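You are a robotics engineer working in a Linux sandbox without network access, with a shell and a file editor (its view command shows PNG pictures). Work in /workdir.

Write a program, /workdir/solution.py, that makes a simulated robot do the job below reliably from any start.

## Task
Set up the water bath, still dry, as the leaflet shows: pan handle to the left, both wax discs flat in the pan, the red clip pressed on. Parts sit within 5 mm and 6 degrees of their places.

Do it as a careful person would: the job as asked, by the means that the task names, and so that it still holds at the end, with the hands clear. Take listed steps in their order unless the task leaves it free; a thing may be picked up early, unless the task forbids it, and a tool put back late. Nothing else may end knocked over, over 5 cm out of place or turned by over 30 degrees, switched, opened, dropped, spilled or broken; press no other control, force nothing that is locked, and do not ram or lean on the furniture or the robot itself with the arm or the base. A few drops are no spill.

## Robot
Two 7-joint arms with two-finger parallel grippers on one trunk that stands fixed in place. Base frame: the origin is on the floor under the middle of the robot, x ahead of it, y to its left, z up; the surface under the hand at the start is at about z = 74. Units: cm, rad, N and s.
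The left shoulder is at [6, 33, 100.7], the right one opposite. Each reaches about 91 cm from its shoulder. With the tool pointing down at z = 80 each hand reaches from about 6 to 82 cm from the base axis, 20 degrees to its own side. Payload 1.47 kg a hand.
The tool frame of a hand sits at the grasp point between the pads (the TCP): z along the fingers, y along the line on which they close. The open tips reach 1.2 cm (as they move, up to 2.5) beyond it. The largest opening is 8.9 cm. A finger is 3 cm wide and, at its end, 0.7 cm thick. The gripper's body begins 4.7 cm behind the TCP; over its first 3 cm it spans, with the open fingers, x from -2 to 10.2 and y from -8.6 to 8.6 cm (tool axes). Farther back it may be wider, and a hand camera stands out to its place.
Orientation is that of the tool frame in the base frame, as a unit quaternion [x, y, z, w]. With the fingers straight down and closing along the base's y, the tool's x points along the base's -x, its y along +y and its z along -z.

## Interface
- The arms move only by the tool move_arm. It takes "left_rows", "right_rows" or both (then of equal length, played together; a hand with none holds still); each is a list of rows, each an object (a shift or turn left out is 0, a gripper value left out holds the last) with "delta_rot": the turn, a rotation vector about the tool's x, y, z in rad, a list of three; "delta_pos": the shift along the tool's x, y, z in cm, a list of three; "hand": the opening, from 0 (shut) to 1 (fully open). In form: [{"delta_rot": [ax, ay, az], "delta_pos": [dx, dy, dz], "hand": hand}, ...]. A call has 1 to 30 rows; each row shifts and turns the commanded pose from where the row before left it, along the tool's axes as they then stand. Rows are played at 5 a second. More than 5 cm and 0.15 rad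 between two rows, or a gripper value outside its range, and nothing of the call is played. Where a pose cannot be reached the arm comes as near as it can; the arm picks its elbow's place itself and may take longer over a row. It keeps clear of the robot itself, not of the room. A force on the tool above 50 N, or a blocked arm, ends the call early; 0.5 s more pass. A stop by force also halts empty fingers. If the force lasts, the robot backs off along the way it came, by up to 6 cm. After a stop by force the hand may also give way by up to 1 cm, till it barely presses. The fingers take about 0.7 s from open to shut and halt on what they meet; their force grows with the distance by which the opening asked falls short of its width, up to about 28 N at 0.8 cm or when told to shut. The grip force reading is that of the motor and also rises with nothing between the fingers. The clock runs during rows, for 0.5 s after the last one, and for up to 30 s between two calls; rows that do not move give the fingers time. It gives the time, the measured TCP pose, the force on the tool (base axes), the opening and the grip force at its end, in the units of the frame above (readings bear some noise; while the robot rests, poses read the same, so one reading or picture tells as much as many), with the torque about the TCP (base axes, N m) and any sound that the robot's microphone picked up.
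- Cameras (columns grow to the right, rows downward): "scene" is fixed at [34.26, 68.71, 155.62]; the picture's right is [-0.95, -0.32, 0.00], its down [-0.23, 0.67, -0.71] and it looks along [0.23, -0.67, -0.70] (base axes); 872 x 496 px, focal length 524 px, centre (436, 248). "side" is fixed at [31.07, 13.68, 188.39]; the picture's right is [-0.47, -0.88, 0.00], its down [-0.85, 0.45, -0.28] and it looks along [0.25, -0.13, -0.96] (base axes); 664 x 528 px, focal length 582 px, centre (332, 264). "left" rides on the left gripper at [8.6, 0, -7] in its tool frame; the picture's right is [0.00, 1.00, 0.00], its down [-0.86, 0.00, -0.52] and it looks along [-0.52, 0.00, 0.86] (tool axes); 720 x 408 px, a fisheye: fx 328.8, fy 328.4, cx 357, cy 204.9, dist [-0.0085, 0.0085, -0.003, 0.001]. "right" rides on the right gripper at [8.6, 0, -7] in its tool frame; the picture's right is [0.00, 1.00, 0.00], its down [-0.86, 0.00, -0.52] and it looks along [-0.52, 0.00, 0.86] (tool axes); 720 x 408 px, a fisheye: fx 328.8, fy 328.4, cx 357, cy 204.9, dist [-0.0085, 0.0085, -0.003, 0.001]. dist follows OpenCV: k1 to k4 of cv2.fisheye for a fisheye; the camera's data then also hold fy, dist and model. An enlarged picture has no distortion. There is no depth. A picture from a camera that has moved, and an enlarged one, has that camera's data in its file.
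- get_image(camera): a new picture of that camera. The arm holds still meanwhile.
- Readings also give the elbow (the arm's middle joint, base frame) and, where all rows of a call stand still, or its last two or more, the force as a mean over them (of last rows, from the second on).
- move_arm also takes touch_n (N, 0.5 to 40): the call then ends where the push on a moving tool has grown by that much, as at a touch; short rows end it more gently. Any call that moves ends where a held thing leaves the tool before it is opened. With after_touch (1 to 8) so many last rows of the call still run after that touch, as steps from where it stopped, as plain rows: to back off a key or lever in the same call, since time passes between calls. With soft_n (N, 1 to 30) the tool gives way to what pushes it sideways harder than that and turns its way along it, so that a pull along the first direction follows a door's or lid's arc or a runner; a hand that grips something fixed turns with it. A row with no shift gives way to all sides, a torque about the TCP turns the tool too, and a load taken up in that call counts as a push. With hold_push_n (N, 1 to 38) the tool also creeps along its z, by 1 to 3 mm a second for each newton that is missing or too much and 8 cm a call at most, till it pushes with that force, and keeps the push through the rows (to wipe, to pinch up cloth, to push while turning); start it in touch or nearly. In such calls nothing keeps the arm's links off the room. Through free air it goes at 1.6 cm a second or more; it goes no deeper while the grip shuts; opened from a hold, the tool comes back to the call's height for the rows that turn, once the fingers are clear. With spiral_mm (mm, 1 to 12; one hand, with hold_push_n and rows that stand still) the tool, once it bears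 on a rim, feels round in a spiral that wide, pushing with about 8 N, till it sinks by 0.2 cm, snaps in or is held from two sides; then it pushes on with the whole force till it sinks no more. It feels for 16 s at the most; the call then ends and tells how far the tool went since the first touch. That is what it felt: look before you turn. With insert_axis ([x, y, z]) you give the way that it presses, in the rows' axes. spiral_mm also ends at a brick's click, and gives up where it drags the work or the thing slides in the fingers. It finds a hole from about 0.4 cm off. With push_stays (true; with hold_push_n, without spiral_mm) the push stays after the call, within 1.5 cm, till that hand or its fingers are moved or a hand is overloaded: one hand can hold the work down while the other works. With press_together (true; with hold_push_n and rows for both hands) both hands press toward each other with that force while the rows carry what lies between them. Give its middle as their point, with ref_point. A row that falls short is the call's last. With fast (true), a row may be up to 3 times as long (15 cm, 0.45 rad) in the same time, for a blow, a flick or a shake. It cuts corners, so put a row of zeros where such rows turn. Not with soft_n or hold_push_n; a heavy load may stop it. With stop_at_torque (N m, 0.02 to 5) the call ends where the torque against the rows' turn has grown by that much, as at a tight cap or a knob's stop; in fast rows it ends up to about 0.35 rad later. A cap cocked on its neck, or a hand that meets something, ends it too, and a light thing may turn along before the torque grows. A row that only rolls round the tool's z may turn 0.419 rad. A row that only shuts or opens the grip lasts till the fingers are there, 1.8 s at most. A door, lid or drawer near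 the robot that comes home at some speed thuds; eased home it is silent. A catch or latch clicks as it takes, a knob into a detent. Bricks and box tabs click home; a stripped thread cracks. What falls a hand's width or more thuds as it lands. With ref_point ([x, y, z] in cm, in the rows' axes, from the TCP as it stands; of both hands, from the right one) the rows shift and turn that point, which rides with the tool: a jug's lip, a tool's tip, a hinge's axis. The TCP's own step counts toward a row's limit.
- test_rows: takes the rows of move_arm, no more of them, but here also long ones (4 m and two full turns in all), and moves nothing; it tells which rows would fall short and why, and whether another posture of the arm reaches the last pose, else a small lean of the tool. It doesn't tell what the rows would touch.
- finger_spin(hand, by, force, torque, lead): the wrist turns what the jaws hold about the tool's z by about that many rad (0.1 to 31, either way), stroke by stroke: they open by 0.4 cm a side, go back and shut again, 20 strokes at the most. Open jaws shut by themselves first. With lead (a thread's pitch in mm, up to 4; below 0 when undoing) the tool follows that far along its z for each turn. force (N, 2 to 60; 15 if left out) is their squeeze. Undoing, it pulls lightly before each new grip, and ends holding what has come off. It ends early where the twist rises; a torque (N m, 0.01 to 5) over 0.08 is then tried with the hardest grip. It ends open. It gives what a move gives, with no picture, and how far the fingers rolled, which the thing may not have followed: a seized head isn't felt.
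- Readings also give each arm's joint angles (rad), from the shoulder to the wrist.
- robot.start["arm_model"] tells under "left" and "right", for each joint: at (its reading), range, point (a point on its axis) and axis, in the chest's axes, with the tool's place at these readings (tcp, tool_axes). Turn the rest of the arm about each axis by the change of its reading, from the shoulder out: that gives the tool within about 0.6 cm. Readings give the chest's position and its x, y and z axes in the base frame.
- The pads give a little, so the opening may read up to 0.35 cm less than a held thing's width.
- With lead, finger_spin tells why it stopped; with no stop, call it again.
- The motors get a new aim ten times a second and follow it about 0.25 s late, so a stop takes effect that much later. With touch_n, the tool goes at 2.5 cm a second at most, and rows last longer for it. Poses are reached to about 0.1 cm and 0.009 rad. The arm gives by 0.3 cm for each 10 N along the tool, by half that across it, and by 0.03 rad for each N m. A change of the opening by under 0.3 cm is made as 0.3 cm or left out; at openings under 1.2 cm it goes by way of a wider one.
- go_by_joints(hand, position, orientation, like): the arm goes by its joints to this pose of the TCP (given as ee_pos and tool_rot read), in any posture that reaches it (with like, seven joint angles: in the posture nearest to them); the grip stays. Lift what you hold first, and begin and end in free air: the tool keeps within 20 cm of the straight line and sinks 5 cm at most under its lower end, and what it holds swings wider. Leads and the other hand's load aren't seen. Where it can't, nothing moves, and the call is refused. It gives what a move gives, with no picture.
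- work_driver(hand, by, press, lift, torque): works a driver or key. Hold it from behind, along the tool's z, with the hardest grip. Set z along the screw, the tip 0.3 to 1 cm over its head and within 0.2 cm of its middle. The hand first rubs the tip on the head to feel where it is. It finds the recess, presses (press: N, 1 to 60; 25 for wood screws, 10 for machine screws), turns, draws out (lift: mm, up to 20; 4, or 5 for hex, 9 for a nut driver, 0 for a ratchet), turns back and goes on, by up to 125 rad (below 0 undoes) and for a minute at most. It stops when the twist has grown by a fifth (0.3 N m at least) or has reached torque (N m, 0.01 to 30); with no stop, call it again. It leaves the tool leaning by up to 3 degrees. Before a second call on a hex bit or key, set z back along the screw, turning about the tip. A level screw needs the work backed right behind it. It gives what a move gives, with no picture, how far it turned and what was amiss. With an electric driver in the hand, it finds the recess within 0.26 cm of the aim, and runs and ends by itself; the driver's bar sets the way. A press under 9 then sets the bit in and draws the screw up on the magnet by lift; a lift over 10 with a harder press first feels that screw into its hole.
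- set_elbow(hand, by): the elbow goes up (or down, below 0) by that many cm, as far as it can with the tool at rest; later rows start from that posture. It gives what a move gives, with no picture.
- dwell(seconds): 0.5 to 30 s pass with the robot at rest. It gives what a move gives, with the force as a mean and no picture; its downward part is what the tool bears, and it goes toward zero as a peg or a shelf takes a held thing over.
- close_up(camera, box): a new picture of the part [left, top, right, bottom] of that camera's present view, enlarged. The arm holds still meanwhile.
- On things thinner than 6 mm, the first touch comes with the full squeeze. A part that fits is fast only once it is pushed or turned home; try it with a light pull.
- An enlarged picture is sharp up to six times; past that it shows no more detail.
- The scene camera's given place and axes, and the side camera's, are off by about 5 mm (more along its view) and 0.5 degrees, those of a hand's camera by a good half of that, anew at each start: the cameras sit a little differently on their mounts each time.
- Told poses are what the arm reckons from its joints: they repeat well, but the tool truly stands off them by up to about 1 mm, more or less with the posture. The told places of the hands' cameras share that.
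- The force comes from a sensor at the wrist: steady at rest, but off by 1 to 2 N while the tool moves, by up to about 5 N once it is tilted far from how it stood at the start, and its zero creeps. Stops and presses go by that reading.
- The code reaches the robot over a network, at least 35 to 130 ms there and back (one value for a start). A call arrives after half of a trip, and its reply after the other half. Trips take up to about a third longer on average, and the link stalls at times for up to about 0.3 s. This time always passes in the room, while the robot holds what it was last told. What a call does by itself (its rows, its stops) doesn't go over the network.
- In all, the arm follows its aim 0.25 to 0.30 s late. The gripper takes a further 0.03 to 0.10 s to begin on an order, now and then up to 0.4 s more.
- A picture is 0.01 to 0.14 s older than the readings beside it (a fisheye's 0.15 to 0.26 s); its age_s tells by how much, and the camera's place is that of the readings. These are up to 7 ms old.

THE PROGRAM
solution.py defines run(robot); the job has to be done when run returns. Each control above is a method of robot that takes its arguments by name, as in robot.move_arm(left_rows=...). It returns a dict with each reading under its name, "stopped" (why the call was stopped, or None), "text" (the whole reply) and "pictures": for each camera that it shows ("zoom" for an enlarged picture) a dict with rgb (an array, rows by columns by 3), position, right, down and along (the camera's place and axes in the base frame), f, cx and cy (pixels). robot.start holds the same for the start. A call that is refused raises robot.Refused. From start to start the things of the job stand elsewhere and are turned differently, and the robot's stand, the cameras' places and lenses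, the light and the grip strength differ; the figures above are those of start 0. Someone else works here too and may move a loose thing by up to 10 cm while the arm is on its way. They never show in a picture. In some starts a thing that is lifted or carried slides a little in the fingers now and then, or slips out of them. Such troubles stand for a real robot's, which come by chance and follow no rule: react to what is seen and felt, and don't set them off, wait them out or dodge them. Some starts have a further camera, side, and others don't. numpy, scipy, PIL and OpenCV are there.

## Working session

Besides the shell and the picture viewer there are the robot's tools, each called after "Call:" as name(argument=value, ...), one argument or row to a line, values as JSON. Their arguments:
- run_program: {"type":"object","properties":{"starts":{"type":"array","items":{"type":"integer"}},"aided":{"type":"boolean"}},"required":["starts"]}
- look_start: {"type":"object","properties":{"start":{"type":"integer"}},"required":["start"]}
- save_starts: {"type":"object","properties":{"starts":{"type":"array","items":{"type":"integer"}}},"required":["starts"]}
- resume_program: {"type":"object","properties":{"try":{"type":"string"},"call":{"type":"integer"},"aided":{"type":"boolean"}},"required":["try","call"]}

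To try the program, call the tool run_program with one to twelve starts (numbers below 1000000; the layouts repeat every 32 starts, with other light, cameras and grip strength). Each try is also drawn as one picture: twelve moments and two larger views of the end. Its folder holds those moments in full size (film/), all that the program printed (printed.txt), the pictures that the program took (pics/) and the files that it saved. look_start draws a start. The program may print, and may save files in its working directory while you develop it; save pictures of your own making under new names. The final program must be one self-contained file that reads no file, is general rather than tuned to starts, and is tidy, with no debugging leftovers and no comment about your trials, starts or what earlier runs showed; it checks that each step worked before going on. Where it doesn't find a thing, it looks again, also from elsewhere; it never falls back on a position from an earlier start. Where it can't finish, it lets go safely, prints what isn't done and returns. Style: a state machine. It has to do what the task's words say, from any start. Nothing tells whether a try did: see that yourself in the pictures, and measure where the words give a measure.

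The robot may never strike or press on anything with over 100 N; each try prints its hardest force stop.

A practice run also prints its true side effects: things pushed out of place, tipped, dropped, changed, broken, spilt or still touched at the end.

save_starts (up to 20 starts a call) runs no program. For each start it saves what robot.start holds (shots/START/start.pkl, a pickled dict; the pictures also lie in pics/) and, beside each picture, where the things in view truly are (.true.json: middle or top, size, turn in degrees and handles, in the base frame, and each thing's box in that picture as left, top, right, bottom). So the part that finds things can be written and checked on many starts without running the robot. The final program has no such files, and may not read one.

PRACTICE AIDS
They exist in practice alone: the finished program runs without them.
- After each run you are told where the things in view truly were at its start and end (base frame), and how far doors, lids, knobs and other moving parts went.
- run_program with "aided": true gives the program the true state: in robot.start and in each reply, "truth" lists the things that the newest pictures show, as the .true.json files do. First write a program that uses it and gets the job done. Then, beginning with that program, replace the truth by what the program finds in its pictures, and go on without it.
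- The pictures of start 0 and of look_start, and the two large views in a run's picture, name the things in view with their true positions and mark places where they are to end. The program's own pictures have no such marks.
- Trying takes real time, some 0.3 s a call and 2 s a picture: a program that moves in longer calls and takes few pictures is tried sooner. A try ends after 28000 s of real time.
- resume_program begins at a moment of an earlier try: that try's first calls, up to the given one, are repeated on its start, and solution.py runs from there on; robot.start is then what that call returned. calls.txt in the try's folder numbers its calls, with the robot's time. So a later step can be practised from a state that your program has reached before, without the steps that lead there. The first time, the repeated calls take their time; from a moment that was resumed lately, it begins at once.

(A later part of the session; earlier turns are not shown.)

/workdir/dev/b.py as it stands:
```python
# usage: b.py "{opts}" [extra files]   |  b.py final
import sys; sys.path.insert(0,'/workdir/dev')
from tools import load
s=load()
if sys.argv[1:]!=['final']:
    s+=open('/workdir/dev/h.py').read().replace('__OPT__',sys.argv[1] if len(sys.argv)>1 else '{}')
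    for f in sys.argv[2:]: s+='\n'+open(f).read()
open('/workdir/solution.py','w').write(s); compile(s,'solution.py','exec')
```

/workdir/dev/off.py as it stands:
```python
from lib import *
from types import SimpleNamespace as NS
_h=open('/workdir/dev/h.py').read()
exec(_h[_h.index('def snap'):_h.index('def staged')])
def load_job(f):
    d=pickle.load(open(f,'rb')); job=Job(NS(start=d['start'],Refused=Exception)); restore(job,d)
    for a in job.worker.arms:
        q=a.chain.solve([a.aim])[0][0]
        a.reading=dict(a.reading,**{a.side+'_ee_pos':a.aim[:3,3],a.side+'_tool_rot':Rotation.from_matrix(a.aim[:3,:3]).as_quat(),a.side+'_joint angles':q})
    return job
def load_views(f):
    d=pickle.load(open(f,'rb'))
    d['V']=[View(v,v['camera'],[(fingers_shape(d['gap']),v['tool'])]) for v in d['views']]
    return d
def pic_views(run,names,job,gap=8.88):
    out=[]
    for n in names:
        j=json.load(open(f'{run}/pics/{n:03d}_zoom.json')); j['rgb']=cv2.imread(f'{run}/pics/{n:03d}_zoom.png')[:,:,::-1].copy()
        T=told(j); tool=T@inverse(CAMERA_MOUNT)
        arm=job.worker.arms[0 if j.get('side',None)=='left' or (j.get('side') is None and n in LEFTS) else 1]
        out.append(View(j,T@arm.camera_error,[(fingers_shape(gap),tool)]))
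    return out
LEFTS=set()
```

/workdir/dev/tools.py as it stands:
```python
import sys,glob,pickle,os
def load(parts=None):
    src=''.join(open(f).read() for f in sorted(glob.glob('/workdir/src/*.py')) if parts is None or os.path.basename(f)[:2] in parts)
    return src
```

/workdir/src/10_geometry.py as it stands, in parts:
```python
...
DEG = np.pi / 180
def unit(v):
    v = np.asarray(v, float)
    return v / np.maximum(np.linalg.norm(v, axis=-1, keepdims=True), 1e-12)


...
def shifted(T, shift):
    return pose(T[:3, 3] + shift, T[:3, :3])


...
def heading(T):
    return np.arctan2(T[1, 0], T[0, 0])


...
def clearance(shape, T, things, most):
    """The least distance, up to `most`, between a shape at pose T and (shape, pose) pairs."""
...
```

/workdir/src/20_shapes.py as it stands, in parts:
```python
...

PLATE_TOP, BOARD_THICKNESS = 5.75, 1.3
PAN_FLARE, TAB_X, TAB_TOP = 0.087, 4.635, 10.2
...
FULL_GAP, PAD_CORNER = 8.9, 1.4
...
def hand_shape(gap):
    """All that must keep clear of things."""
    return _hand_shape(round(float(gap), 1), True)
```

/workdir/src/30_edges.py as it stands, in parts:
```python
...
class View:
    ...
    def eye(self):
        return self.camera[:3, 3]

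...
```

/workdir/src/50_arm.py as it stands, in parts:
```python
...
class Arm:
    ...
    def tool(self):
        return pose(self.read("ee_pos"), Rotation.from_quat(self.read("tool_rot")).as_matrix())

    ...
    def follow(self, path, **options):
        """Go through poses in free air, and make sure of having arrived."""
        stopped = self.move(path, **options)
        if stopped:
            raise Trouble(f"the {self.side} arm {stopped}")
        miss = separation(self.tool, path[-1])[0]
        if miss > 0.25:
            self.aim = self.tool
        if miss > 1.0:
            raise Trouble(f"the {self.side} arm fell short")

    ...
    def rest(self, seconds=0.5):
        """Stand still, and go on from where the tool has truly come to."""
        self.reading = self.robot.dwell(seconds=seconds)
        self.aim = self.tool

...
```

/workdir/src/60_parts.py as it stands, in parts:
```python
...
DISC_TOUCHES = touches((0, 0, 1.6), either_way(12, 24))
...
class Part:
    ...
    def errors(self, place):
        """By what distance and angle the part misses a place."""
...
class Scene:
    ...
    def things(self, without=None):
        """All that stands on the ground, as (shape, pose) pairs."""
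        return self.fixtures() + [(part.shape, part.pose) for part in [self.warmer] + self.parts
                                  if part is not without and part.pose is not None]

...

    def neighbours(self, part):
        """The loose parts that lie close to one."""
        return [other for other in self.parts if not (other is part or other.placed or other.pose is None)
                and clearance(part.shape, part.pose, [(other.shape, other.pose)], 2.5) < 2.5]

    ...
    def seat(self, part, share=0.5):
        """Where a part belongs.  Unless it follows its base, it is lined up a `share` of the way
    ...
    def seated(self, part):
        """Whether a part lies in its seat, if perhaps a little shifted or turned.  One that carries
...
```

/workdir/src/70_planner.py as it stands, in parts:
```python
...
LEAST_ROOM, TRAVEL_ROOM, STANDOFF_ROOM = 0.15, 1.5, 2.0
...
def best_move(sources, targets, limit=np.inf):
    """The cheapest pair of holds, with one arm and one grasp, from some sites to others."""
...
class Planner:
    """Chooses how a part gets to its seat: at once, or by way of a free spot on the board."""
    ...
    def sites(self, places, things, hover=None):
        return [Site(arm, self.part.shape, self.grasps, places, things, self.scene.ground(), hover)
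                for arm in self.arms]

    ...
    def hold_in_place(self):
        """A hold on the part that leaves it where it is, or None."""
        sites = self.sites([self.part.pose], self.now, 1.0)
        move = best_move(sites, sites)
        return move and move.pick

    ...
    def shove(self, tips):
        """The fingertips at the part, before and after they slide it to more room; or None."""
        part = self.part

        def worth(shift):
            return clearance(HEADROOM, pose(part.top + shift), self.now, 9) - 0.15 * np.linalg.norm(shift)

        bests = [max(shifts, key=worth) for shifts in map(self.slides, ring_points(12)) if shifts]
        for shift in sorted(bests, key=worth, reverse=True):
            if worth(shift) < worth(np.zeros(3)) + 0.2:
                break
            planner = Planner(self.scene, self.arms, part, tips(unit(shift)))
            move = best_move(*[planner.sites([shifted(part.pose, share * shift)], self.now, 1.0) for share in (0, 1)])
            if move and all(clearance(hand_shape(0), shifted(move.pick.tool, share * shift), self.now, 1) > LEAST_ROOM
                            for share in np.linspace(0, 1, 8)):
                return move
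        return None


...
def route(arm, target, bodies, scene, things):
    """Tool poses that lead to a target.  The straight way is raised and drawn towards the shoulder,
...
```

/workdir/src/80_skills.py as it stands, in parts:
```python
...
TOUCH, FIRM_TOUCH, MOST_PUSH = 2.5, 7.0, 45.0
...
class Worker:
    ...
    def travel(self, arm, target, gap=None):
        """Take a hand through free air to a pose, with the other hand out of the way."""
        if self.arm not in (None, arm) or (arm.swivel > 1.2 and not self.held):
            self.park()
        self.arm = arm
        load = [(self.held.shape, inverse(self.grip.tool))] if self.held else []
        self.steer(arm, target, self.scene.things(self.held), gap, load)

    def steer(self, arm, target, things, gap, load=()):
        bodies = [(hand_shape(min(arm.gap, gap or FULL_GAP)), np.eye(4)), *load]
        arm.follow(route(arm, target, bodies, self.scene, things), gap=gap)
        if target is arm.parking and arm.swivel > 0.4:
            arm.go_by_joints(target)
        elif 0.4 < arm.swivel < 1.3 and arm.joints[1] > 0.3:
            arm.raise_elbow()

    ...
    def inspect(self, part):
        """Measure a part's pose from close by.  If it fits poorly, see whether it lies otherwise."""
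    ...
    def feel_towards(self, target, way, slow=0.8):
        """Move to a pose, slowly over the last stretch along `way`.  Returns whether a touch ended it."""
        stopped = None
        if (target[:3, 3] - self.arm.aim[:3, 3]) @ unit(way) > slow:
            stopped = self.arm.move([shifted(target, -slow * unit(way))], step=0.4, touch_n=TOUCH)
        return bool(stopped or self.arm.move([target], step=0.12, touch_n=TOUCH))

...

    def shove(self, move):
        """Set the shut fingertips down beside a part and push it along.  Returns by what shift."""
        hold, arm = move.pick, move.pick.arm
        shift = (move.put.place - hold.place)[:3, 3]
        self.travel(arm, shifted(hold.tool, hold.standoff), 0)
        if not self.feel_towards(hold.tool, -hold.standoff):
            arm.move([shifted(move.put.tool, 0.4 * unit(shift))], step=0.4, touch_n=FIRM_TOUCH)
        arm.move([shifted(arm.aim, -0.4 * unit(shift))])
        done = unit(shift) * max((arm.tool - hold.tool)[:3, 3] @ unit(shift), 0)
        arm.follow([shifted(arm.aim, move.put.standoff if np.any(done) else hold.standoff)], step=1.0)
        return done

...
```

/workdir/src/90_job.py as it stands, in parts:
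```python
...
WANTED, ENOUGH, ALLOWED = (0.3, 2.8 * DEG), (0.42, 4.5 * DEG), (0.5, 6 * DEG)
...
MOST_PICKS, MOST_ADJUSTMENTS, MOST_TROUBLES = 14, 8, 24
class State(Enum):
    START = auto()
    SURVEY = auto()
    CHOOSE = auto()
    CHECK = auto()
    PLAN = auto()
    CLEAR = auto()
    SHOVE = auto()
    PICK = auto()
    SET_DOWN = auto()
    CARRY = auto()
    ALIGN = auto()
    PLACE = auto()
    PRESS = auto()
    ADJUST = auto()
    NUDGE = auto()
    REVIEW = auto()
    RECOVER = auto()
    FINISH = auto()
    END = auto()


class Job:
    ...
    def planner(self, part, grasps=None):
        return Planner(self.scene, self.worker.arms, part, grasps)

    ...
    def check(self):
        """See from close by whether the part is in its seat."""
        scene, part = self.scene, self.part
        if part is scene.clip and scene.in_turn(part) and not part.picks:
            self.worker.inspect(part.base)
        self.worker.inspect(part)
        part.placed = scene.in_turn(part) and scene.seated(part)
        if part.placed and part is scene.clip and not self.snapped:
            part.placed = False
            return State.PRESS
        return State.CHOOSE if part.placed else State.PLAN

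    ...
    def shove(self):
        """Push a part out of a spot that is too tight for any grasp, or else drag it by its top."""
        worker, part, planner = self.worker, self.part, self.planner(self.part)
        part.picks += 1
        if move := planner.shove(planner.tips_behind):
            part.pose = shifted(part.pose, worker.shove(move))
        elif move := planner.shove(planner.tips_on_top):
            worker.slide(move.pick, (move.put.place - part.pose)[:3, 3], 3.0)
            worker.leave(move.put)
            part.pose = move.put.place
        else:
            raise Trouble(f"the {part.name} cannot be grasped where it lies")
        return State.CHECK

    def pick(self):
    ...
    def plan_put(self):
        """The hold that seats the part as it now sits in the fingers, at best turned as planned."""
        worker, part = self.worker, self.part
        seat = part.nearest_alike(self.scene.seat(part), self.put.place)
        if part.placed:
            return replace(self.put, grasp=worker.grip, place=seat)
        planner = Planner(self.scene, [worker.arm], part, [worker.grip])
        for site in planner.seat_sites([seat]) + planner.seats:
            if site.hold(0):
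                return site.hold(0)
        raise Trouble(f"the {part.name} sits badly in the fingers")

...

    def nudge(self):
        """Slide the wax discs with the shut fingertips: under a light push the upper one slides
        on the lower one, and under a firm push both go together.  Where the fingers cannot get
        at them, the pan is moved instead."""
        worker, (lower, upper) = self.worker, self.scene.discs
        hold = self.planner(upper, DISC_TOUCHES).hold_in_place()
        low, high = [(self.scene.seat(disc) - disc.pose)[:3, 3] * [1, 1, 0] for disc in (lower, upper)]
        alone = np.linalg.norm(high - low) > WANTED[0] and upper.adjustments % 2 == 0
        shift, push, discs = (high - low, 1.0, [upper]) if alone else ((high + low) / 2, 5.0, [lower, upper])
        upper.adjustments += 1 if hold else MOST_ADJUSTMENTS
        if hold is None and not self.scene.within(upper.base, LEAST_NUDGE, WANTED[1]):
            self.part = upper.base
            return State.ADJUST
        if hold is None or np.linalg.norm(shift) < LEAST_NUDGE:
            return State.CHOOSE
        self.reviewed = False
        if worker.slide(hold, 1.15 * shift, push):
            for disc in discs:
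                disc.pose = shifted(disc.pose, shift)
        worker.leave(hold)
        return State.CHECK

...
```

```bash
cd /workdir; cut -c1-200 runs/052_start128/dev.txt | head -90
```

```text
#308 t0 w0 cpu0 REVIEW upper wax disc
  #315 inspect collar 0.86 [0.88 0.83] 320 d [-0.02 -0.22  0.   -0.   -0.   -0.38] at [62.81 -7.33 86.44] tilt 0.0 hd 89.3
  #321 inspect pan 0.8 [0.82 0.79] 978 d [ -0.11  -1.23   0.69 -10.59   0.67   0.54] at [62.76 -8.31 83.85] tilt 10.6 hd -90.6
  #327 inspect lower wax disc 0.88 [0.86 0.91] 192 d [ -0.09  -1.18   0.77 -11.84   0.72  -0.  ] at [62.72 -8.12 84.27] tilt 11.9 hd -45.0
#327 t625 w21 cpu2 CHOOSE upper wax disc
#327 t625 w21 cpu2 ADJUST pan
  #330 glance pan 0.84 [0.84] 471 d [-0.01  0.01  0.    0.    0.    0.  ] at [62.76 -8.3  83.85] tilt 10.6 hd -90.6
#335 t640 w37 cpu4 PLACE pan
  #338 measure_grip pan 0.75 [0.75] 391 d [ 0.02 -0.11 -0.08 -0.23 -0.84  0.65] at [62.85 -7.47 83.88] tilt 0.5 hd -90.0
   #339 move_arm stop: stopped in row 10 (right hand): touch [] [-0.7  0.4 -1.9]
#342 t654 w56 cpu5 REVIEW pan
  #349 inspect collar 0.89 [0.87 0.91] 307 d [-0.06 -0.13 -0.01  0.    0.    0.74] at [62.75 -7.46 86.43] tilt 0.0 hd 90.0
  #356 inspect pan 0.8 [0.82 0.77] 988 d [-0.07 -0.13  0.02  0.01  0.2   0.12] at [62.86 -7.25 83.16] tilt 0.0 hd -89.9
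  #363 inspect lower wax disc 0.91 [0.9  0.91] 249 d [-0.13  0.17 -0.03  1.26  0.11  0.  ] at [62.75 -6.84 83.55] tilt 0.0 hd -45.0
#363 t695 w80 cpu7 CHOOSE pan
#363 t695 w80 cpu7 ADJUST collar
#363 t695 w81 cpu8 CHOOSE collar
#363 t695 w82 cpu9 CHECK upper wax disc
  #371 inspect upper wax disc 0.78 [0.79 0.76] 254 d [ 0.09  0.04  0.12 -0.   -0.   -0.  ] at [62.23 10.43 75.41] tilt 0.0 hd 90.0
#371 t715 w92 cpu10 PLAN upper wax disc
  plan True 1.9 l w5.18 g6.8 c1.0 sl8 at[62.31 10.64 78.17] cam-112 -> l w5.18 g5.9 c0.7 sl8 at[62.73 -7.03 93.62] cam-22
#371 t715 w93 cpu11 PICK upper wax disc
  #375 glance upper wax disc 0.81 [0.81] 124 d [-0.02  0.01 -0.   -0.    0.   -0.  ] at [62.21 10.43 75.41] tilt 0.0 hd 90.0
  #382 measure_grip upper wax disc 0.83 [0.83] 118 d [ 0.17  0.01 -0.02  0.38 -0.14  0.05] at [62.79 11.86 85.76] tilt 0.4 hd 90.1
#382 t739 w109 cpu12 CARRY upper wax disc
  #385 measure_grip upper wax disc 0.78 [0.78] 119 d [-0.    0.01  0.    0.09  0.03  0.01] at [62.92 -7.18 93.91] tilt 0.6 hd 180.0
  #387 glance pan 0.76 [0.76] 351 d [ 0.07  0.11  0.    0.   -0.   -0.  ] at [62.94 -7.14 83.16] tilt 0.0 hd -89.9
#388 t748 w117 cpu12 PLACE upper wax disc
#391 t756 w124 cpu12 CHECK upper wax disc
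  #397 inspect upper wax disc 0.81 [0.8  0.82] 228 d [-0.09 -0.49  0.17  0.25  0.26 -0.  ] at [62.98 -7.54 85.27] tilt 0.0 hd -179.9
  err [0.48 0.   0.17] [0.51 0.  ]
#397 t764 w130 cpu13 CHOOSE upper wax disc
#397 t764 w130 cpu13 NUDGE upper wax disc
  !! Trouble('the right arm fell short') [(array([ 0.36,  0.56,  0.08,  1.31, -0.05,  1.27,  2.02]), array([63.28, -7.84, 95.71]))]
#400 t776 w137 cpu14 RECOVER upper wax disc
#401 t778 w141 cpu14 SURVEY upper wax disc
  !! Trouble('the right arm fell short') [(array([-0.12, -0.02, -0.03,  1.71,  0.07,  1.09, -0.18]), array([ 61.17, -39.96, 113.39]))]
#402 t782 w144 cpu14 RECOVER upper wax disc
#403 t783 w144 cpu14 SURVEY upper wax disc
  leaf True cal [(np.True_, array([-0.28,  0.03,  0.5 , -0.16, -0.13, -0.03])), (np.True_, array([-0.52, -0.17,  0.37,  0.06, -0.29,  0.15]))] []
#422 t805 w162 cpu16 REVIEW upper wax disc
  #430 inspect collar 0.62 [0.72 0.52] 439 d [ 0.76  2.77  0.04  0.   -0.   -0.59] at [63.51 -4.68 86.46] tilt 0.0 hd 89.4
  #437 inspect pan 0.76 [0.75 0.78] 956 d [0. 0. 0. 0. 0. 0.] at [62.94 -7.14 83.16] tilt 0.1 hd -89.9
  !! Lost('the pan is not where it was') [(array([ 0.31,  0.52,  0.3 ,  1.16,  0.01,  1.21, -0.5 ]), array([ 63.29,  -2.72, 107.22]))]
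#437 t830 w189 cpu30 RECOVER upper wax disc
#438 t842 w194 cpu30 SURVEY upper wax disc
  leaf True cal [(np.True_, array([-0.28,  0.03,  0.5 , -0.16, -0.13, -0.03])), (np.True_, array([-0.52, -0.17,  0.37,  0.06, -0.29,  0.15]))] ['pan']
#476 t924 w290 cpu85 REVIEW upper wax disc
  #482 inspect collar 0.58 [0.6  0.55] 538 d [ 0.03  0.05  0.05  0.   -0.   -0.01] at [63.53 -4.63 86.51] tilt 0.0 hd 89.4
  #488 inspect upper wax disc 0.72 [0.58 0.89] 184 d [  0.54   2.44  -0.     0.     0.   179.94] at [63.52 -5.11 85.27] tilt 0.0 hd 0.0
#488 t966 w315 cpu90 CHOOSE upper wax disc
#488 t966 w317 cpu91 CHECK upper wax disc
  #494 inspect upper wax disc 0.73 [0.84 0.64] 247 d [-0.05 -0.01 -0.    0.   -0.   -0.  ] at [63.47 -5.11 85.26] tilt 0.0 hd 0.0
#494 t976 w323 cpu92 PLAN upper wax disc
#494 t976 w327 cpu96 CHOOSE upper wax disc
#494 t976 w327 cpu97 CHECK collar
  #500 inspect collar 0.56 [0.54 0.59] 538 d [-0.01 -0.03  0.02 -0.   -0.    0.01] at [63.52 -4.66 86.53] tilt 0.0 hd 89.4
#500 t987 w337 cpu100 PLAN collar
  plan True 0.7 l w3.49 g4.3 c0.7 sl0 at[57.88 -3.09 89.18] cam-106 -> l w3.49 g4.2 c0.0 sl0 at[57.32 -5.5  89.1 ] cam-105
#500 t987 w342 cpu105 PICK collar
  #504 glance collar 0.46 [0.46] 244 d [ 0.    0.02 -0.    0.    0.    0.2 ] at [63.52 -4.64 86.53] tilt 0.0 hd 89.6
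  #511 measure_grip collar 0.47 [0.47] 224 d [ 0.15 -0.24 -0.15  0.18 -0.31 -2.01] at [63.17 -4.71 90.77] tilt 0.3 hd 87.6
#511 t1016 w381 cpu106 CARRY collar
  #514 measure_grip collar 0.51 [0.51] 224 d [-0.02  0.   -0.    0.41  0.18  0.21] at [62.91 -7.08 88.84] tilt 0.8 hd 89.9
  #516 glance pot 0.17 [0.17] 55 d [0. 0. 0. 0. 0. 0.] at [62.91 -7.05 81.13] tilt 0.0 hd 89.8
  !! Lost('the pot is not where it was') [(array([ 0.47,  0.67,  0.27,  1.25, -0.18,  1.24, -1.06]), array([57.52, -5.7 , 91.73]))]
#516 t1020 w387 cpu106 RECOVER collar
   #521 move_arm stop: stopped in row 6 (left hand): touch [] [0.5 0.4 0.7]
#523 t1039 w409 cpu107 SURVEY collar
  leaf True cal [(np.True_, array([-0.28,  0.03,  0.5 , -0.16, -0.13, -0.03])), (np.True_, array([-0.52, -0.17,  0.37,  0.06, -0.29,  0.15]))] ['pan']
#562 t1122 w508 cpu166 REVIEW collar
  #569 inspect pot 0.91 [0.89 0.92] 402 d [ 0.51  2.11 -0.02 -0.    0.   -0.63] at [63.43 -4.94 81.11] tilt 0.0 hd 89.2
  #575 inspect trivet 0.76 [0.7  0.82] 378 d [ 0.35  1.73  0.01  0.   -0.   -0.22] at [63.26 -5.31 81.63] tilt 0.0 hd 149.5
  #582 inspect lower wax disc 0.2 [0.21 0.19] 236 d [0. 0. 0. 0. 0. 0.] at [62.84 -6.75 83.55] tilt 11.9 hd -45.0
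  !! Lost('the lower wax disc is not where it was') [(array([ 1.36,  0.69, -0.52,  1.43, -0.7 ,  1.11,  1.81]), array([ 55.21, -11.18,  95.76]))]
#582 t1187 w543 cpu173 RECOVER collar
#583 t1190 w545 cpu173 SURVEY collar
  leaf True cal [(np.True_, array([-0.28,  0.03,  0.5 , -0.16, -0.13, -0.03])), (np.True_, array([-0.52, -0.17,  0.37,  0.06, -0.29,  0.15]))] ['upper wax disc']
#622 t1277 w652 cpu242 REVIEW collar
  #630 inspect pot 0.83 [0.85 0.81] 409 d [-0.03  0.01 -0.04  0.   -0.    0.06] at [63.4  -4.93 81.07] tilt 0.0 hd 89.2
  #637 inspect trivet 0.76 [0.72 0.81] 566 d [-0.   -0.   -0.05 -0.   -0.   -0.01] at [63.26 -5.31 81.58] tilt 0.0 hd 149.5
#637 t1340 w680 cpu243 CHOOSE collar
#637 t1340 w680 cpu243 ADJUST pot
  #640 glance pot 0.62 [0.62] 188 d [-0.04 -0.01  0.   -0.    0.   -0.  ] at [63.35 -4.94 81.07] tilt 0.0 hd 89.2
#645 t1354 w689 cpu243 PLACE pot
  #648 measure_grip pot 0.73 [0.73] 154 d [ 0.02 -0.07  0.09 -0.52 -0.1  -0.06] at [62.93 -7.1  81.96] tilt 0.2 hd 89.4
   #649 move_arm stop: stopped in row 11 (left hand): touch [] [ 1.4 -0.9 -1.2]
#652 t1367 w704 cpu244 REVIEW pot
  #659 inspect pot 0.9 [0.93 0.87] 401 d [-0.03 -0.06  0.11 -0.06  0.1  -0.02] at [63.03 -7.02 81.15] tilt 0.0 hd 89.9
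  #666 inspect trivet 0.76 [0.78 0.74] 562 d [-0.04 -0.05  0.08 -0.06  0.1   0.04] at [62.9  -7.39 81.63] tilt 0.0 hd 150.2
```

```bash
cd /workdir; awk '/^[0-9]/{p=($1>=386 && $1<=412)} p' runs/052_start128/joints.txt | cut -c1-190; sed -n 392,406p runs/052_start128/calls.txt
```

```text
388 left 62.96 -7.04 96.74 0.978 -0.194 0.071 0.011 0.503 0.75 0.222 1.012 -0.206 1.26 0.314 26.2 20.61 118.58 5.15 0.8 0.0 0.5
   miss [0.06 0.01 0.08] [-0.25 -0.26  0.02]
389 left 62.99 -7.03 93.66 0.978 -0.194 0.071 0.011 0.496 0.752 0.22 1.098 -0.208 1.175 0.323 26.4 20.7 118.58 5.15 0.7 0.1 0.8
   miss [0.09 0.02 0.  ] [-0.25 -0.26  0.02]
390 left 62.97 -7.03 93.65 0.978 -0.194 0.071 0.011 0.496 0.75 0.22 1.1 -0.208 1.173 0.323 26.32 20.71 118.6 5.83 0.8 0.1 0.9
391 left 62.35 -6.85 98.07 0.978 -0.195 0.07 0.011 0.503 0.719 0.223 1.025 -0.199 1.278 0.314 25.72 20.82 119.42 5.83 1.0 0.2 0.9
   miss [ 0.03 -0.   -0.04] [-0.22 -0.15 -0.1 ]
392 left 62.67 -7.06 100.31 0.988 0.0 0.156 0.001 0.604 0.599 0.105 1.194 -0.284 1.119 0.778 22.81 20.71 122.0 8.87 1.1 -0.1 0.8
   miss [ 0.05 -0.01 -0.03] [-0.11  0.05 -0.02]
395 left 55.4 -11.43 97.27 0.859 0.232 0.442 -0.116 1.157 0.646 -0.213 1.377 -0.89 1.225 1.88 15.81 13.59 121.0 8.87 1.3 -0.1 1.0
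   miss [-0.02  0.04 -0.05] [-0.1  -0.48  0.06]
398 left 55.87 50.05 111.19 1.0 0.0 -0.002 -0.003 0.106 0.218 -0.515 1.384 0.101 1.567 -0.398 17.0 34.41 128.3 8.87 1.1 0.1 0.9
   miss [-0.13  0.05  0.19] [ 0.34  0.23 -0.  ]
399 left 55.99 50.01 111.01 1.0 0.001 0.0 -0.001 -0.309 0.195 -0.021 1.391 0.003 1.555 -0.33 16.29 36.41 128.41 8.87 0.8 0.1 0.8
400 right 63.28 -7.84 95.71 -0.704 0.71 -0.006 0.0 0.365 0.555 0.077 1.312 -0.054 1.272 2.025 24.39 -25.5 122.91 0.0 -3.1 -5.9 17.5
   miss [ 0.3  -0.29  1.45] [-0.48 -0.49 -0.57]
401 right 63.0 -7.58 98.25 0.707 -0.707 -0.002 0.003 0.365 0.555 0.08 1.236 -0.042 1.36 2.014 24.38 -25.5 122.81 0.0 -0.6 0.1 -0.5
   miss [-0.28  0.26 -1.46] [0.41 0.89 0.48]
402 right 61.17 -39.96 113.39 0.983 0.004 0.185 -0.003 -0.119 -0.017 -0.03 1.709 0.07 1.086 -0.176 10.72 -33.69 130.09 8.87 -0.9 -0.2 0.1
   miss [ 0.17  0.04 -1.61] [0.25 0.68 0.51]
403 right 61.21 -39.91 113.36 0.983 0.003 0.184 -0.003 -0.119 -0.016 -0.03 1.707 0.068 1.086 -0.173 10.72 -33.69 130.09 8.87 -0.4 -0.1 -0.1
   miss [ 0.04  0.05 -0.03] [ 0.02  0.11 -0.11]
404 right 60.99 -39.88 115.0 0.982 -0.001 0.19 -0.002 -0.117 -0.026 -0.028 1.677 0.065 1.114 -0.161 10.39 -33.71 130.11 8.87 -0.6 0.1 -0.3
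   miss [-0.01  0.12  0.  ] [ 0.25  0.1  -0.07]
407 right 61.03 -13.03 114.95 0.982 -0.001 0.188 0.001 0.173 0.11 0.25 1.511 -0.194 1.18 0.461 13.9 -30.3 129.29 8.87 -0.4 0.3 -0.9
   miss [ 0.03 -0.03 -0.05] [-0.09  0.32 -0.14]
410 right 56.01 -50.03 111.04 1.0 -0.001 0.005 -0.001 -0.246 0.19 -0.098 1.4 0.024 1.545 -0.342 16.21 -36.11 128.5 8.87 -0.2 -0.2 -0.4
   miss [ 0.01 -0.03  0.04] [ 0.11 -0.57 -0.12]
411 left 60.98 39.99 114.94 0.982 0.0 0.189 0.0 -0.206 -0.024 0.058 1.677 0.061 1.115 -0.164 10.52 33.6 130.1 8.87 1.0 0.2 0.9
   miss [-0.02 -0.01 -0.06] [ 0.    0.21 -0.  ]
392 758.6 s move_arm
393 759.8 s dwell
394 759.9 s close_up
395 762.6 s move_arm
396 763.7 s dwell
397 763.8 s close_up
398 769.9 s move_arm
399 771.5 s go_by_joints
400 775.8 s move_arm
401 777.6 s move_arm
402 781.9 s move_arm
403 782.7 s move_arm
404 783.8 s move_arm
405 784.9 s dwell
406 785.0 s close_up
```

```bash
cd /workdir; awk '/^[0-9]/{p=($1>=355 && $1<=386 && $2=="right")} p' runs/052_start128/joints.txt | cut -c1-190; cat > tmp/a1.py <<'E'
import sys; sys.path.insert(0,'/workdir/dev')
from off import *
job=load_job('runs/052_start128/s397_NUDGE.pkl'); sc=job.scene
h=job.planner(sc.discs[1],DISC_TOUCHES).hold_in_place()
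arm=h.arm; print(arm.side,h.tool[:3,3],h.standoff,arm.aim[:3,3],arm.gap)
bodies=[(hand_shape(min(arm.gap,0 or FULL_GAP)),np.eye(4))]
path=route(arm,shifted(h.tool,h.standoff),bodies,sc,sc.things())
for T in path: print(T[:3,3].round(1),round(heading(T)/DEG),[round(clearance(hand_shape(g),T,sc.things(),5),2) for g in (0,8.9)])
E
python3 tmp/a1.py
```

```text
357 right 62.62 -6.6 98.8 0.854 -0.496 0.133 0.08 0.545 0.548 0.009 1.258 -0.325 1.363 1.676 22.91 -22.8 123.0 8.87 -0.8 0.1 0.0
   miss [-0.03  0.01 -0.02] [-0.02  0.3  -0.34]
360 right 62.92 -7.44 98.69 0.699 0.698 0.112 -0.109 -0.159 0.504 0.635 1.466 -0.005 1.127 -1.171 24.1 -32.82 124.3 8.87 -1.0 -0.1 -0.3
   miss [ 0.04 -0.01 -0.13] [-0.02 -0.23 -0.12]
364 right 55.95 -49.99 111.15 1.0 0.001 -0.002 0.001 -0.302 0.197 -0.028 1.382 0.002 1.564 -0.332 16.41 -36.4 128.4 8.87 -0.5 0.2 0.0
   miss [-0.05  0.01  0.15] [-0.11  0.23  0.11]
right [62.983 -7.545 89.757] [0.  0.  4.5] [ 55.996 -50.005 111.   ] 8.87
[ 56.4 -47.6 110.1] -5 [5, 5]
[ 56.8 -45.3 109.1] -10 [5, 5]
[ 57.2 -42.9 108.2] -15 [5, 5]
[ 57.5 -40.6 107.3] -20 [5, 5]
[ 57.9 -38.2 106.3] -25 [5, 5]
[ 58.3 -35.9 105.4] -30 [5, 5]
[ 58.7 -33.5 104.5] -35 [5, 5]
[ 59.1 -31.1 103.6] -40 [5, 5]
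[ 59.5 -28.8 102.6] -45 [5, 5]
[ 59.9 -26.4 101.7] -50 [5, 5]
[ 60.3 -24.1 100.8] -55 [5, 5]
[ 60.7 -21.7  99.8] -60 [5, 5]
[ 61.  -19.3  98.9] -65 [5, 5]
[ 61.4 -17.   98. ] -70 [np.float64(3.35), np.float64(3.73)]
[ 61.8 -14.6  97. ] -75 [np.float64(1.36), np.float64(3.51)]
[ 62.2 -12.3  96.1] -80 [np.float64(0.38), np.float64(3.27)]
[62.6 -9.9 95.2] -85 [np.float64(0.11), np.float64(2.46)]
[63.  -7.5 94.3] -90 [np.float64(2.21), np.float64(1.54)]
```

```bash
cd /workdir; grep -n " or FULL_GAP\|gap or\|hover or\|if self.hover\|if hover" src/*.py; python3 - <<'E'
import sys; sys.path.insert(0,'dev'); from ed import sub
sub('80','''        bodies = [(hand_shape(min(arm.gap, gap or FULL_GAP)), np.eye(4)), *load]
''','''        bodies = [(hand_shape(arm.gap if gap is None else min(arm.gap, gap)), np.eye(4)), *load]
''')
sub('50','''        if miss > 0.25:
            self.aim = self.tool
''','''        if miss > 0.25:
            self.rest()
''')
sub('70','''            planner = Planner(self.scene, self.arms, part, tips(unit(shift)))
            move = best_move(*[planner.sites([shifted(part.pose, share * shift)], self.now, 1.0) for share in (0, 1)])
            if move and all(clearance(hand_shape(0), shifted(move.pick.tool, share * shift), self.now, 1) > LEAST_ROOM
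                            for share in np.linspace(0, 1, 8)):
                return move
        return None
''','''            if move := self.push(tips, shift, self.now):
                return move
        return None

    def push(self, tips, shift, things):
        """The fingertips at the part, before and after they slide it by a shift among some things; or None."""
        planner, place = Planner(self.scene, self.arms, self.part, tips(unit(shift))), self.part.pose
        move = best_move(planner.sites([place], self.now, 1.0), planner.sites([shifted(place, shift)], things, 1.0))
        if move and all(clearance(hand_shape(0), shifted(move.pick.tool, share * shift), things, 1) > LEAST_ROOM
                        for share in np.linspace(0, 1, 8)):
            return move
        return None
''')
sub('70','''        """The fingertips at the part, before and after they slide it to more room; or None."""''','''        """A push that gives the part more room, or None."""''')
sub('80','''    def shove(self, move):
        """Set the shut fingertips down beside a part and push it along.  Returns by what shift."""
        hold, arm = move.pick, move.pick.arm
        shift = (move.put.place - hold.place)[:3, 3]
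        self.travel(arm, shifted(hold.tool, hold.standoff), 0)
        if not self.feel_towards(hold.tool, -hold.standoff):
            arm.move([shifted(move.put.tool, 0.4 * unit(shift))], step=0.4, touch_n=FIRM_TOUCH)
        arm.move([shifted(arm.aim, -0.4 * unit(shift))])
''','''    def shove(self, part, move):
        """Set the shut fingertips down beside a part and push it along.  Returns by what shift."""
        hold, arm = move.pick, move.pick.arm
        shift = (move.put.place - hold.place)[:3, 3]
        slack = clearance(hand_shape(0), hold.tool, [(part.shape, part.pose)], 1) * unit(shift)
        self.travel(arm, shifted(hold.tool, hold.standoff), 0)
        if not self.feel_towards(hold.tool, -hold.standoff):
            arm.move([shifted(move.put.tool, slack)], step=0.3, touch_n=FIRM_TOUCH)
        arm.move([shifted(arm.aim, -slack)])
''')
sub('90','worker.shove(move))','worker.shove(part, move))')
sub('60','''    def neighbours(self, part):''','''    def follow_collar(self):
        """The collar's skirt sits in the pot, so the bath has gone wherever the collar has."""
        slack = (self.collar.pose - self.pot.pose)[:3, 3] - self.collar.offset
        if abs(slack[2]) < 0.25:
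            shift = unit(slack * [1, 1, 0]) * max(np.linalg.norm(slack[:2]) - COLLAR_PLAY, 0)
            for part in self.parts:
                if part.placed and part is not self.collar:
                    part.pose = shifted(part.pose, shift)

    def neighbours(self, part):''')
sub('20','''PLATE_TOP, BOARD_THICKNESS = 5.75, 1.3''','''PLATE_TOP, BOARD_THICKNESS, COLLAR_PLAY = 5.75, 1.3, 0.35''')
sub('90','''    ADJUST = auto()
''','''    ADJUST = auto()
    CENTRE = auto()
''')
sub('90','''        worker, part = self.worker, self.part
        hold = self.planner(part).hold_in_place()
        part.adjustments += 1 if hold else MOST_ADJUSTMENTS
''','''        worker, part = self.worker, self.part
        if part is self.scene.collar and part.errors(self.scene.seat(part, 1))[0] > ENOUGH[0]:
            return State.CENTRE
        hold = self.planner(part).hold_in_place()
        part.adjustments += 1 if hold else MOST_ADJUSTMENTS
''')
sub('90','''    def nudge(self):''','''    def centre(self):
        """Push the collar to the middle of the warmer.  It takes the rest of the bath along."""
        scene, collar, planner = self.scene, self.part, self.planner(self.part)
        shift = (scene.seat(collar, 1) - collar.pose)[:3, 3] * [1, 1, 0]
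        move = planner.push(planner.tips_behind, shift, [(shape, shifted(T, shift)) for shape, T in planner.now])
        collar.adjustments += 1 if move else MOST_ADJUSTMENTS
        if move:
            collar.pose, self.reviewed = shifted(collar.pose, self.worker.shove(collar, move)), False
            scene.follow_collar()
            self.worker.travel(move.pick.arm, move.pick.arm.aim, FULL_GAP)
        return State.REVIEW

    def nudge(self):''')
sub('90','''                self.worker.inspect(part)
                part.placed = scene.seated(part)
''','''                self.worker.inspect(part)
                if part is scene.collar:
                    scene.follow_collar()
                part.placed = scene.seated(part)
''')
E
python3 dev/b.py "{'resume':'/workdir/runs/052_start128/s422_REVIEW.pkl'}"; grep -n "" runs/052_start128/calls.txt | sed -n 420,424p
```

```text
src/70_planner.py:48:        self.openings = (0.7, 1.6) if hover else (1.6, 0.8)
src/70_planner.py:59:            costs = reach_costs(self.arm, tools.reshape(-1, 4, 4), self.hover or LIFT)
src/70_planner.py:82:                for up in np.arange(0, self.hover or 1, 1.5)):
src/70_planner.py:84:        sunk = 0.0 if self.hover else clearance(self.shape, place, self.things, 0)
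src/80_skills.py:43:        bodies = [(hand_shape(min(arm.gap, gap or FULL_GAP)), np.eye(4)), *load]
420:420 804.1 s move_arm
421:421 805.2 s dwell
422:422 805.3 s close_up
423:423 810.9 s move_arm
424:424 812.1 s set_elbow
```

Call:
resume_program(
  try="052_start128",
  call=422,
)

```text
start 128: the program ran to its end; ended at 1600 s after 438 calls; force stops 0; side effects: none; picture: runs/053_start128/film.png
truly, at the start (base frame, cm): enamel pot middle [67.9, 28.0, 78.3], turned 167.0 degrees; trivet middle [50.5, 28.6, 76.1], turned 93.0 degrees; steam collar middle [71.1, -41.2, 76.7], turned -77.0 degrees; melting pan middle [53.5, -40.2, 80.4], turned -83.0 degrees; wax disc middle [49.2, 10.5, 76.1], turned -114.0 degrees; wax disc middle [62.2, 10.4, 76.1], turned 8.0 degrees; dial thermometer middle [54.1, -20.8, 77.2], turned 48.0 degrees; thermometer clip middle [62.6, -22.7, 76.4], turned -18.0 degrees; wax warmer middle [62.4, -7.0, 78.2], turned -90.0 degrees; yellow work board middle [62.0, -7.0, 76.9], turned -90.0 degrees
truly, at the end (base frame, cm): enamel pot middle [63.1, -6.2, 84.1], turned 90.0 degrees; steam collar middle [63.1, -6.4, 87.8], turned -90.0 degrees; melting pan middle [63.0, -1.9, 88.2], turned -91.0 degrees; wax disc middle [63.1, -6.4, 84.3], turned -160.0 degrees; wax disc middle [63.1, -7.1, 85.9], turned 101.0 degrees; dial thermometer middle [62.9, -9.5, 91.7], turned -178.0 degrees; thermometer clip middle [62.9, -10.4, 92.8], turned -90.0 degrees
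Not done: the pot is not within its tolerance; the trivet is not within its tolerance
```

```bash
cd /workdir; cut -c1-200 runs/053_start128/dev.txt | head -70
```

```text
#422 t0 w0 cpu1 REVIEW upper wax disc
  #430 inspect collar 0.66 [0.75 0.57] 439 d [ 0.77  2.77  0.03 -0.   -0.   -0.63] at [63.52 -4.69 86.46] tilt 0.0 hd 89.4
  #437 inspect pan 0.78 [0.79 0.77] 943 d [ 0.09  0.73  0.03 -0.   -0.   -1.48] at [63.55 -4.38 83.19] tilt 0.0 hd -91.4
  #444 inspect upper wax disc 0.75 [0.72 0.77] 251 d [-0.02  0.41 -0.03  0.   -0.    0.  ] at [63.48 -5.11 85.24] tilt 0.0 hd -179.9
#444 t837 w25 cpu6 CHOOSE upper wax disc
#444 t837 w25 cpu6 ADJUST collar
#444 t837 w25 cpu6 CENTRE collar
#444 t837 w25 cpu6 REVIEW collar
  #451 inspect collar 0.86 [0.86 0.85] 335 d [ 0.   -0.01  0.04 -0.   -0.   -0.05] at [63.52 -4.7  86.5 ] tilt 0.0 hd 89.3
  #459 inspect pan 0.78 [0.77 0.78] 953 d [-0.01  0.   -0.01 -0.   -0.    0.01] at [63.54 -4.38 83.18] tilt 0.0 hd -91.4
  #465 inspect upper wax disc 0.84 [0.86 0.82] 251 d [ 0.   -0.02 -0.01  0.    0.   -0.  ] at [63.48 -5.13 85.23] tilt 0.0 hd -179.9
#465 t873 w48 cpu9 CHOOSE collar
#465 t873 w48 cpu9 ADJUST pan
  #469 glance pan 0.73 [0.73] 472 d [-0.08 -0.12  0.    0.   -0.    0.  ] at [63.46 -4.5  83.18] tilt 0.0 hd -91.4
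#474 t894 w64 cpu10 PLACE pan
  #477 measure_grip pan 0.77 [0.77] 391 d [-0.05 -0.1  -0.07 -0.16  0.75  0.86] at [63.13 -5.96 84.09] tilt 0.8 hd -89.3
   #478 move_arm stop: stopped in row 11 (right hand): touch [] [-0.2  0.4 -1.5]
#481 t906 w90 cpu11 REVIEW pan
  #488 inspect collar 0.9 [0.92 0.87] 304 d [-0.26 -0.91 -0.08  0.    0.    0.93] at [63.26 -5.6  86.42] tilt 0.0 hd 90.3
  #494 inspect pan 0.8 [0.79 0.81] 983 d [ 0.06  0.25 -0.02 -0.01 -0.03 -0.3 ] at [63.26 -5.87 83.17] tilt 0.0 hd -90.2
  #500 inspect upper wax disc 0.84 [0.82 0.86] 210 d [ 0.04  0.22 -0.1  -0.01 -0.03 -0.  ] at [63.21 -6.65 85.15] tilt 0.0 hd -178.4
#500 t939 w112 cpu13 CHOOSE pan
#500 t939 w112 cpu13 ADJUST pan
  #507 glance pan 0.69 [0.69] 442 d [ 0.11  0.09  0.    0.   -0.   -0.  ] at [63.37 -5.79 83.17] tilt 0.0 hd -90.2
#512 t966 w134 cpu14 PLACE pan
  #515 measure_grip pan 0.74 [0.74] 309 d [-0.01 -0.12  0.1   0.18  0.57  0.1 ] at [63.09 -6.24 84.06] tilt 0.4 hd -90.2
   #516 move_arm stop: stopped in row 11 (left hand): touch [] [ 1.1 -0.2 -0.6]
#519 t978 w162 cpu15 REVIEW pan
  #526 inspect collar 0.9 [0.92 0.88] 319 d [-0.14 -0.54  0.1   0.   -0.   -0.11] at [63.12 -6.14 86.52] tilt 0.0 hd 90.2
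  #534 inspect pan 0.77 [0.76 0.79] 956 d [ 0.02  0.44  0.05  0.14  0.18 -0.61] at [63.02 -6.46 83.17] tilt 0.0 hd -90.3
  #541 inspect upper wax disc 0.8 [0.77 0.83] 250 d [0.07 0.47 0.14 0.14 0.18 0.  ] at [63.02 -7.2  85.24] tilt 0.0 hd -178.0
#541 t1018 w192 cpu18 CHOOSE pan
#541 t1018 w192 cpu18 ADJUST pan
  #545 glance pan 0.81 [0.81] 475 d [-0.13 -0.12  0.    0.    0.    0.  ] at [62.89 -6.57 83.17] tilt 0.0 hd -90.3
#550 t1042 w214 cpu19 PLACE pan
  #553 measure_grip pan 0.82 [0.82] 381 d [-0.04 -0.06  0.01 -0.38  0.62  0.6 ] at [63.01 -6.58 84.11] tilt 0.7 hd -89.5
   #554 move_arm stop: stopped in row 13 (right hand): touch [] [-0.8 -0.4 -0.8]
#557 t1052 w231 cpu20 REVIEW pan
  #564 inspect collar 0.78 [0.81 0.75] 331 d [-0.14 -0.11 -0.1  -0.    0.    0.28] at [62.98 -6.26 86.42] tilt 0.0 hd 90.5
  #571 inspect pan 0.78 [0.78 0.79] 1025 d [ 0.06  0.1  -0.09 -0.11 -0.06 -0.53] at [63.04 -6.54 83.12] tilt 0.0 hd -90.5
  #578 inspect upper wax disc 0.84 [0.82 0.86] 227 d [ 0.06  0.1  -0.1  -0.12 -0.06 -0.  ] at [63.04 -7.28 85.19] tilt 0.0 hd -177.6
#578 t1085 w257 cpu23 CHOOSE pan
#578 t1085 w257 cpu23 ADJUST pan
  #582 glance pan 0.68 [0.68] 402 d [ 0.15  0.14  0.   -0.   -0.   -0.  ] at [63.18 -6.4  83.12] tilt 0.0 hd -90.5
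#587 t1105 w273 cpu24 PLACE pan
  #590 measure_grip pan 0.68 [0.68] 322 d [ 0.06 -0.12  0.13 -0.12 -0.05  0.11] at [62.93 -6.51 84.16] tilt 0.2 hd -89.8
   #591 move_arm stop: stopped in row 11 (left hand): touch [] [ 1.5  0.  -0.7]
#594 t1116 w299 cpu24 REVIEW pan
  #601 inspect collar 0.87 [0.88 0.86] 320 d [ 0.07 -0.14  0.11  0.   -0.   -0.4 ] at [63.04 -6.4  86.53] tilt 0.0 hd 90.1
  #608 inspect pan 0.77 [0.75 0.8 ] 956 d [ 0.04  0.02  0.05  0.03 -0.17 -0.02] at [62.96 -6.71 83.17] tilt 0.0 hd -89.8
  #615 inspect upper wax disc 0.82 [0.83 0.81] 251 d [-0.02  0.03  0.06  0.03 -0.17 -0.  ] at [62.92 -7.44 85.24] tilt 0.0 hd -176.9
#615 t1152 w325 cpu27 CHOOSE pan
#615 t1152 w325 cpu27 NUDGE upper wax disc
   #620 move_arm stop: stopped in row 8 (right hand): touch [] [-0.9 -0.2  1.7]
#624 t1176 w344 cpu27 CHECK upper wax disc
  #631 inspect upper wax disc 0.85 [0.9  0.81] 247 d [-0.01 -0.76 -0.11 -0.    0.    0.  ] at [62.78 -7.43 85.13] tilt 0.0 hd -176.9
  err [ 0.58 -0.21  0.01] [0.61 0.  ]
#631 t1187 w352 cpu29 CHOOSE upper wax disc
#631 t1187 w352 cpu29 NUDGE upper wax disc
   #634 move_arm stop: stopped in row 7 (right hand): touch [] [-0.6 -0.1  1.6]
#638 t1205 w371 cpu29 CHECK upper wax disc
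  #644 inspect upper wax disc 0.82 [0.83 0.81] 251 d [ 0.1  -0.03  0.11  0.    0.    0.  ] at [63.14 -7.23 85.24] tilt 0.0 hd -176.9
  err [0.38 0.15 0.12] [0.43 0.  ]
#644 t1213 w378 cpu30 CHOOSE upper wax disc
#644 t1213 w378 cpu30 NUDGE upper wax disc
   #647 move_arm stop: stopped in row 9 (right hand): touch [] [-0.8  0.   1.6]
#651 t1229 w395 cpu30 CHECK upper wax disc
  #657 inspect upper wax disc 0.82 [0.86 0.78] 250 d [ 0.06 -0.64 -0.02 -0.    0.   -0.  ] at [63.13 -7.21 85.22] tilt 0.0 hd -176.9
  err [0.36 0.14 0.1 ] [0.4 0. ]
#657 t1238 w403 cpu32 CHOOSE upper wax disc
```

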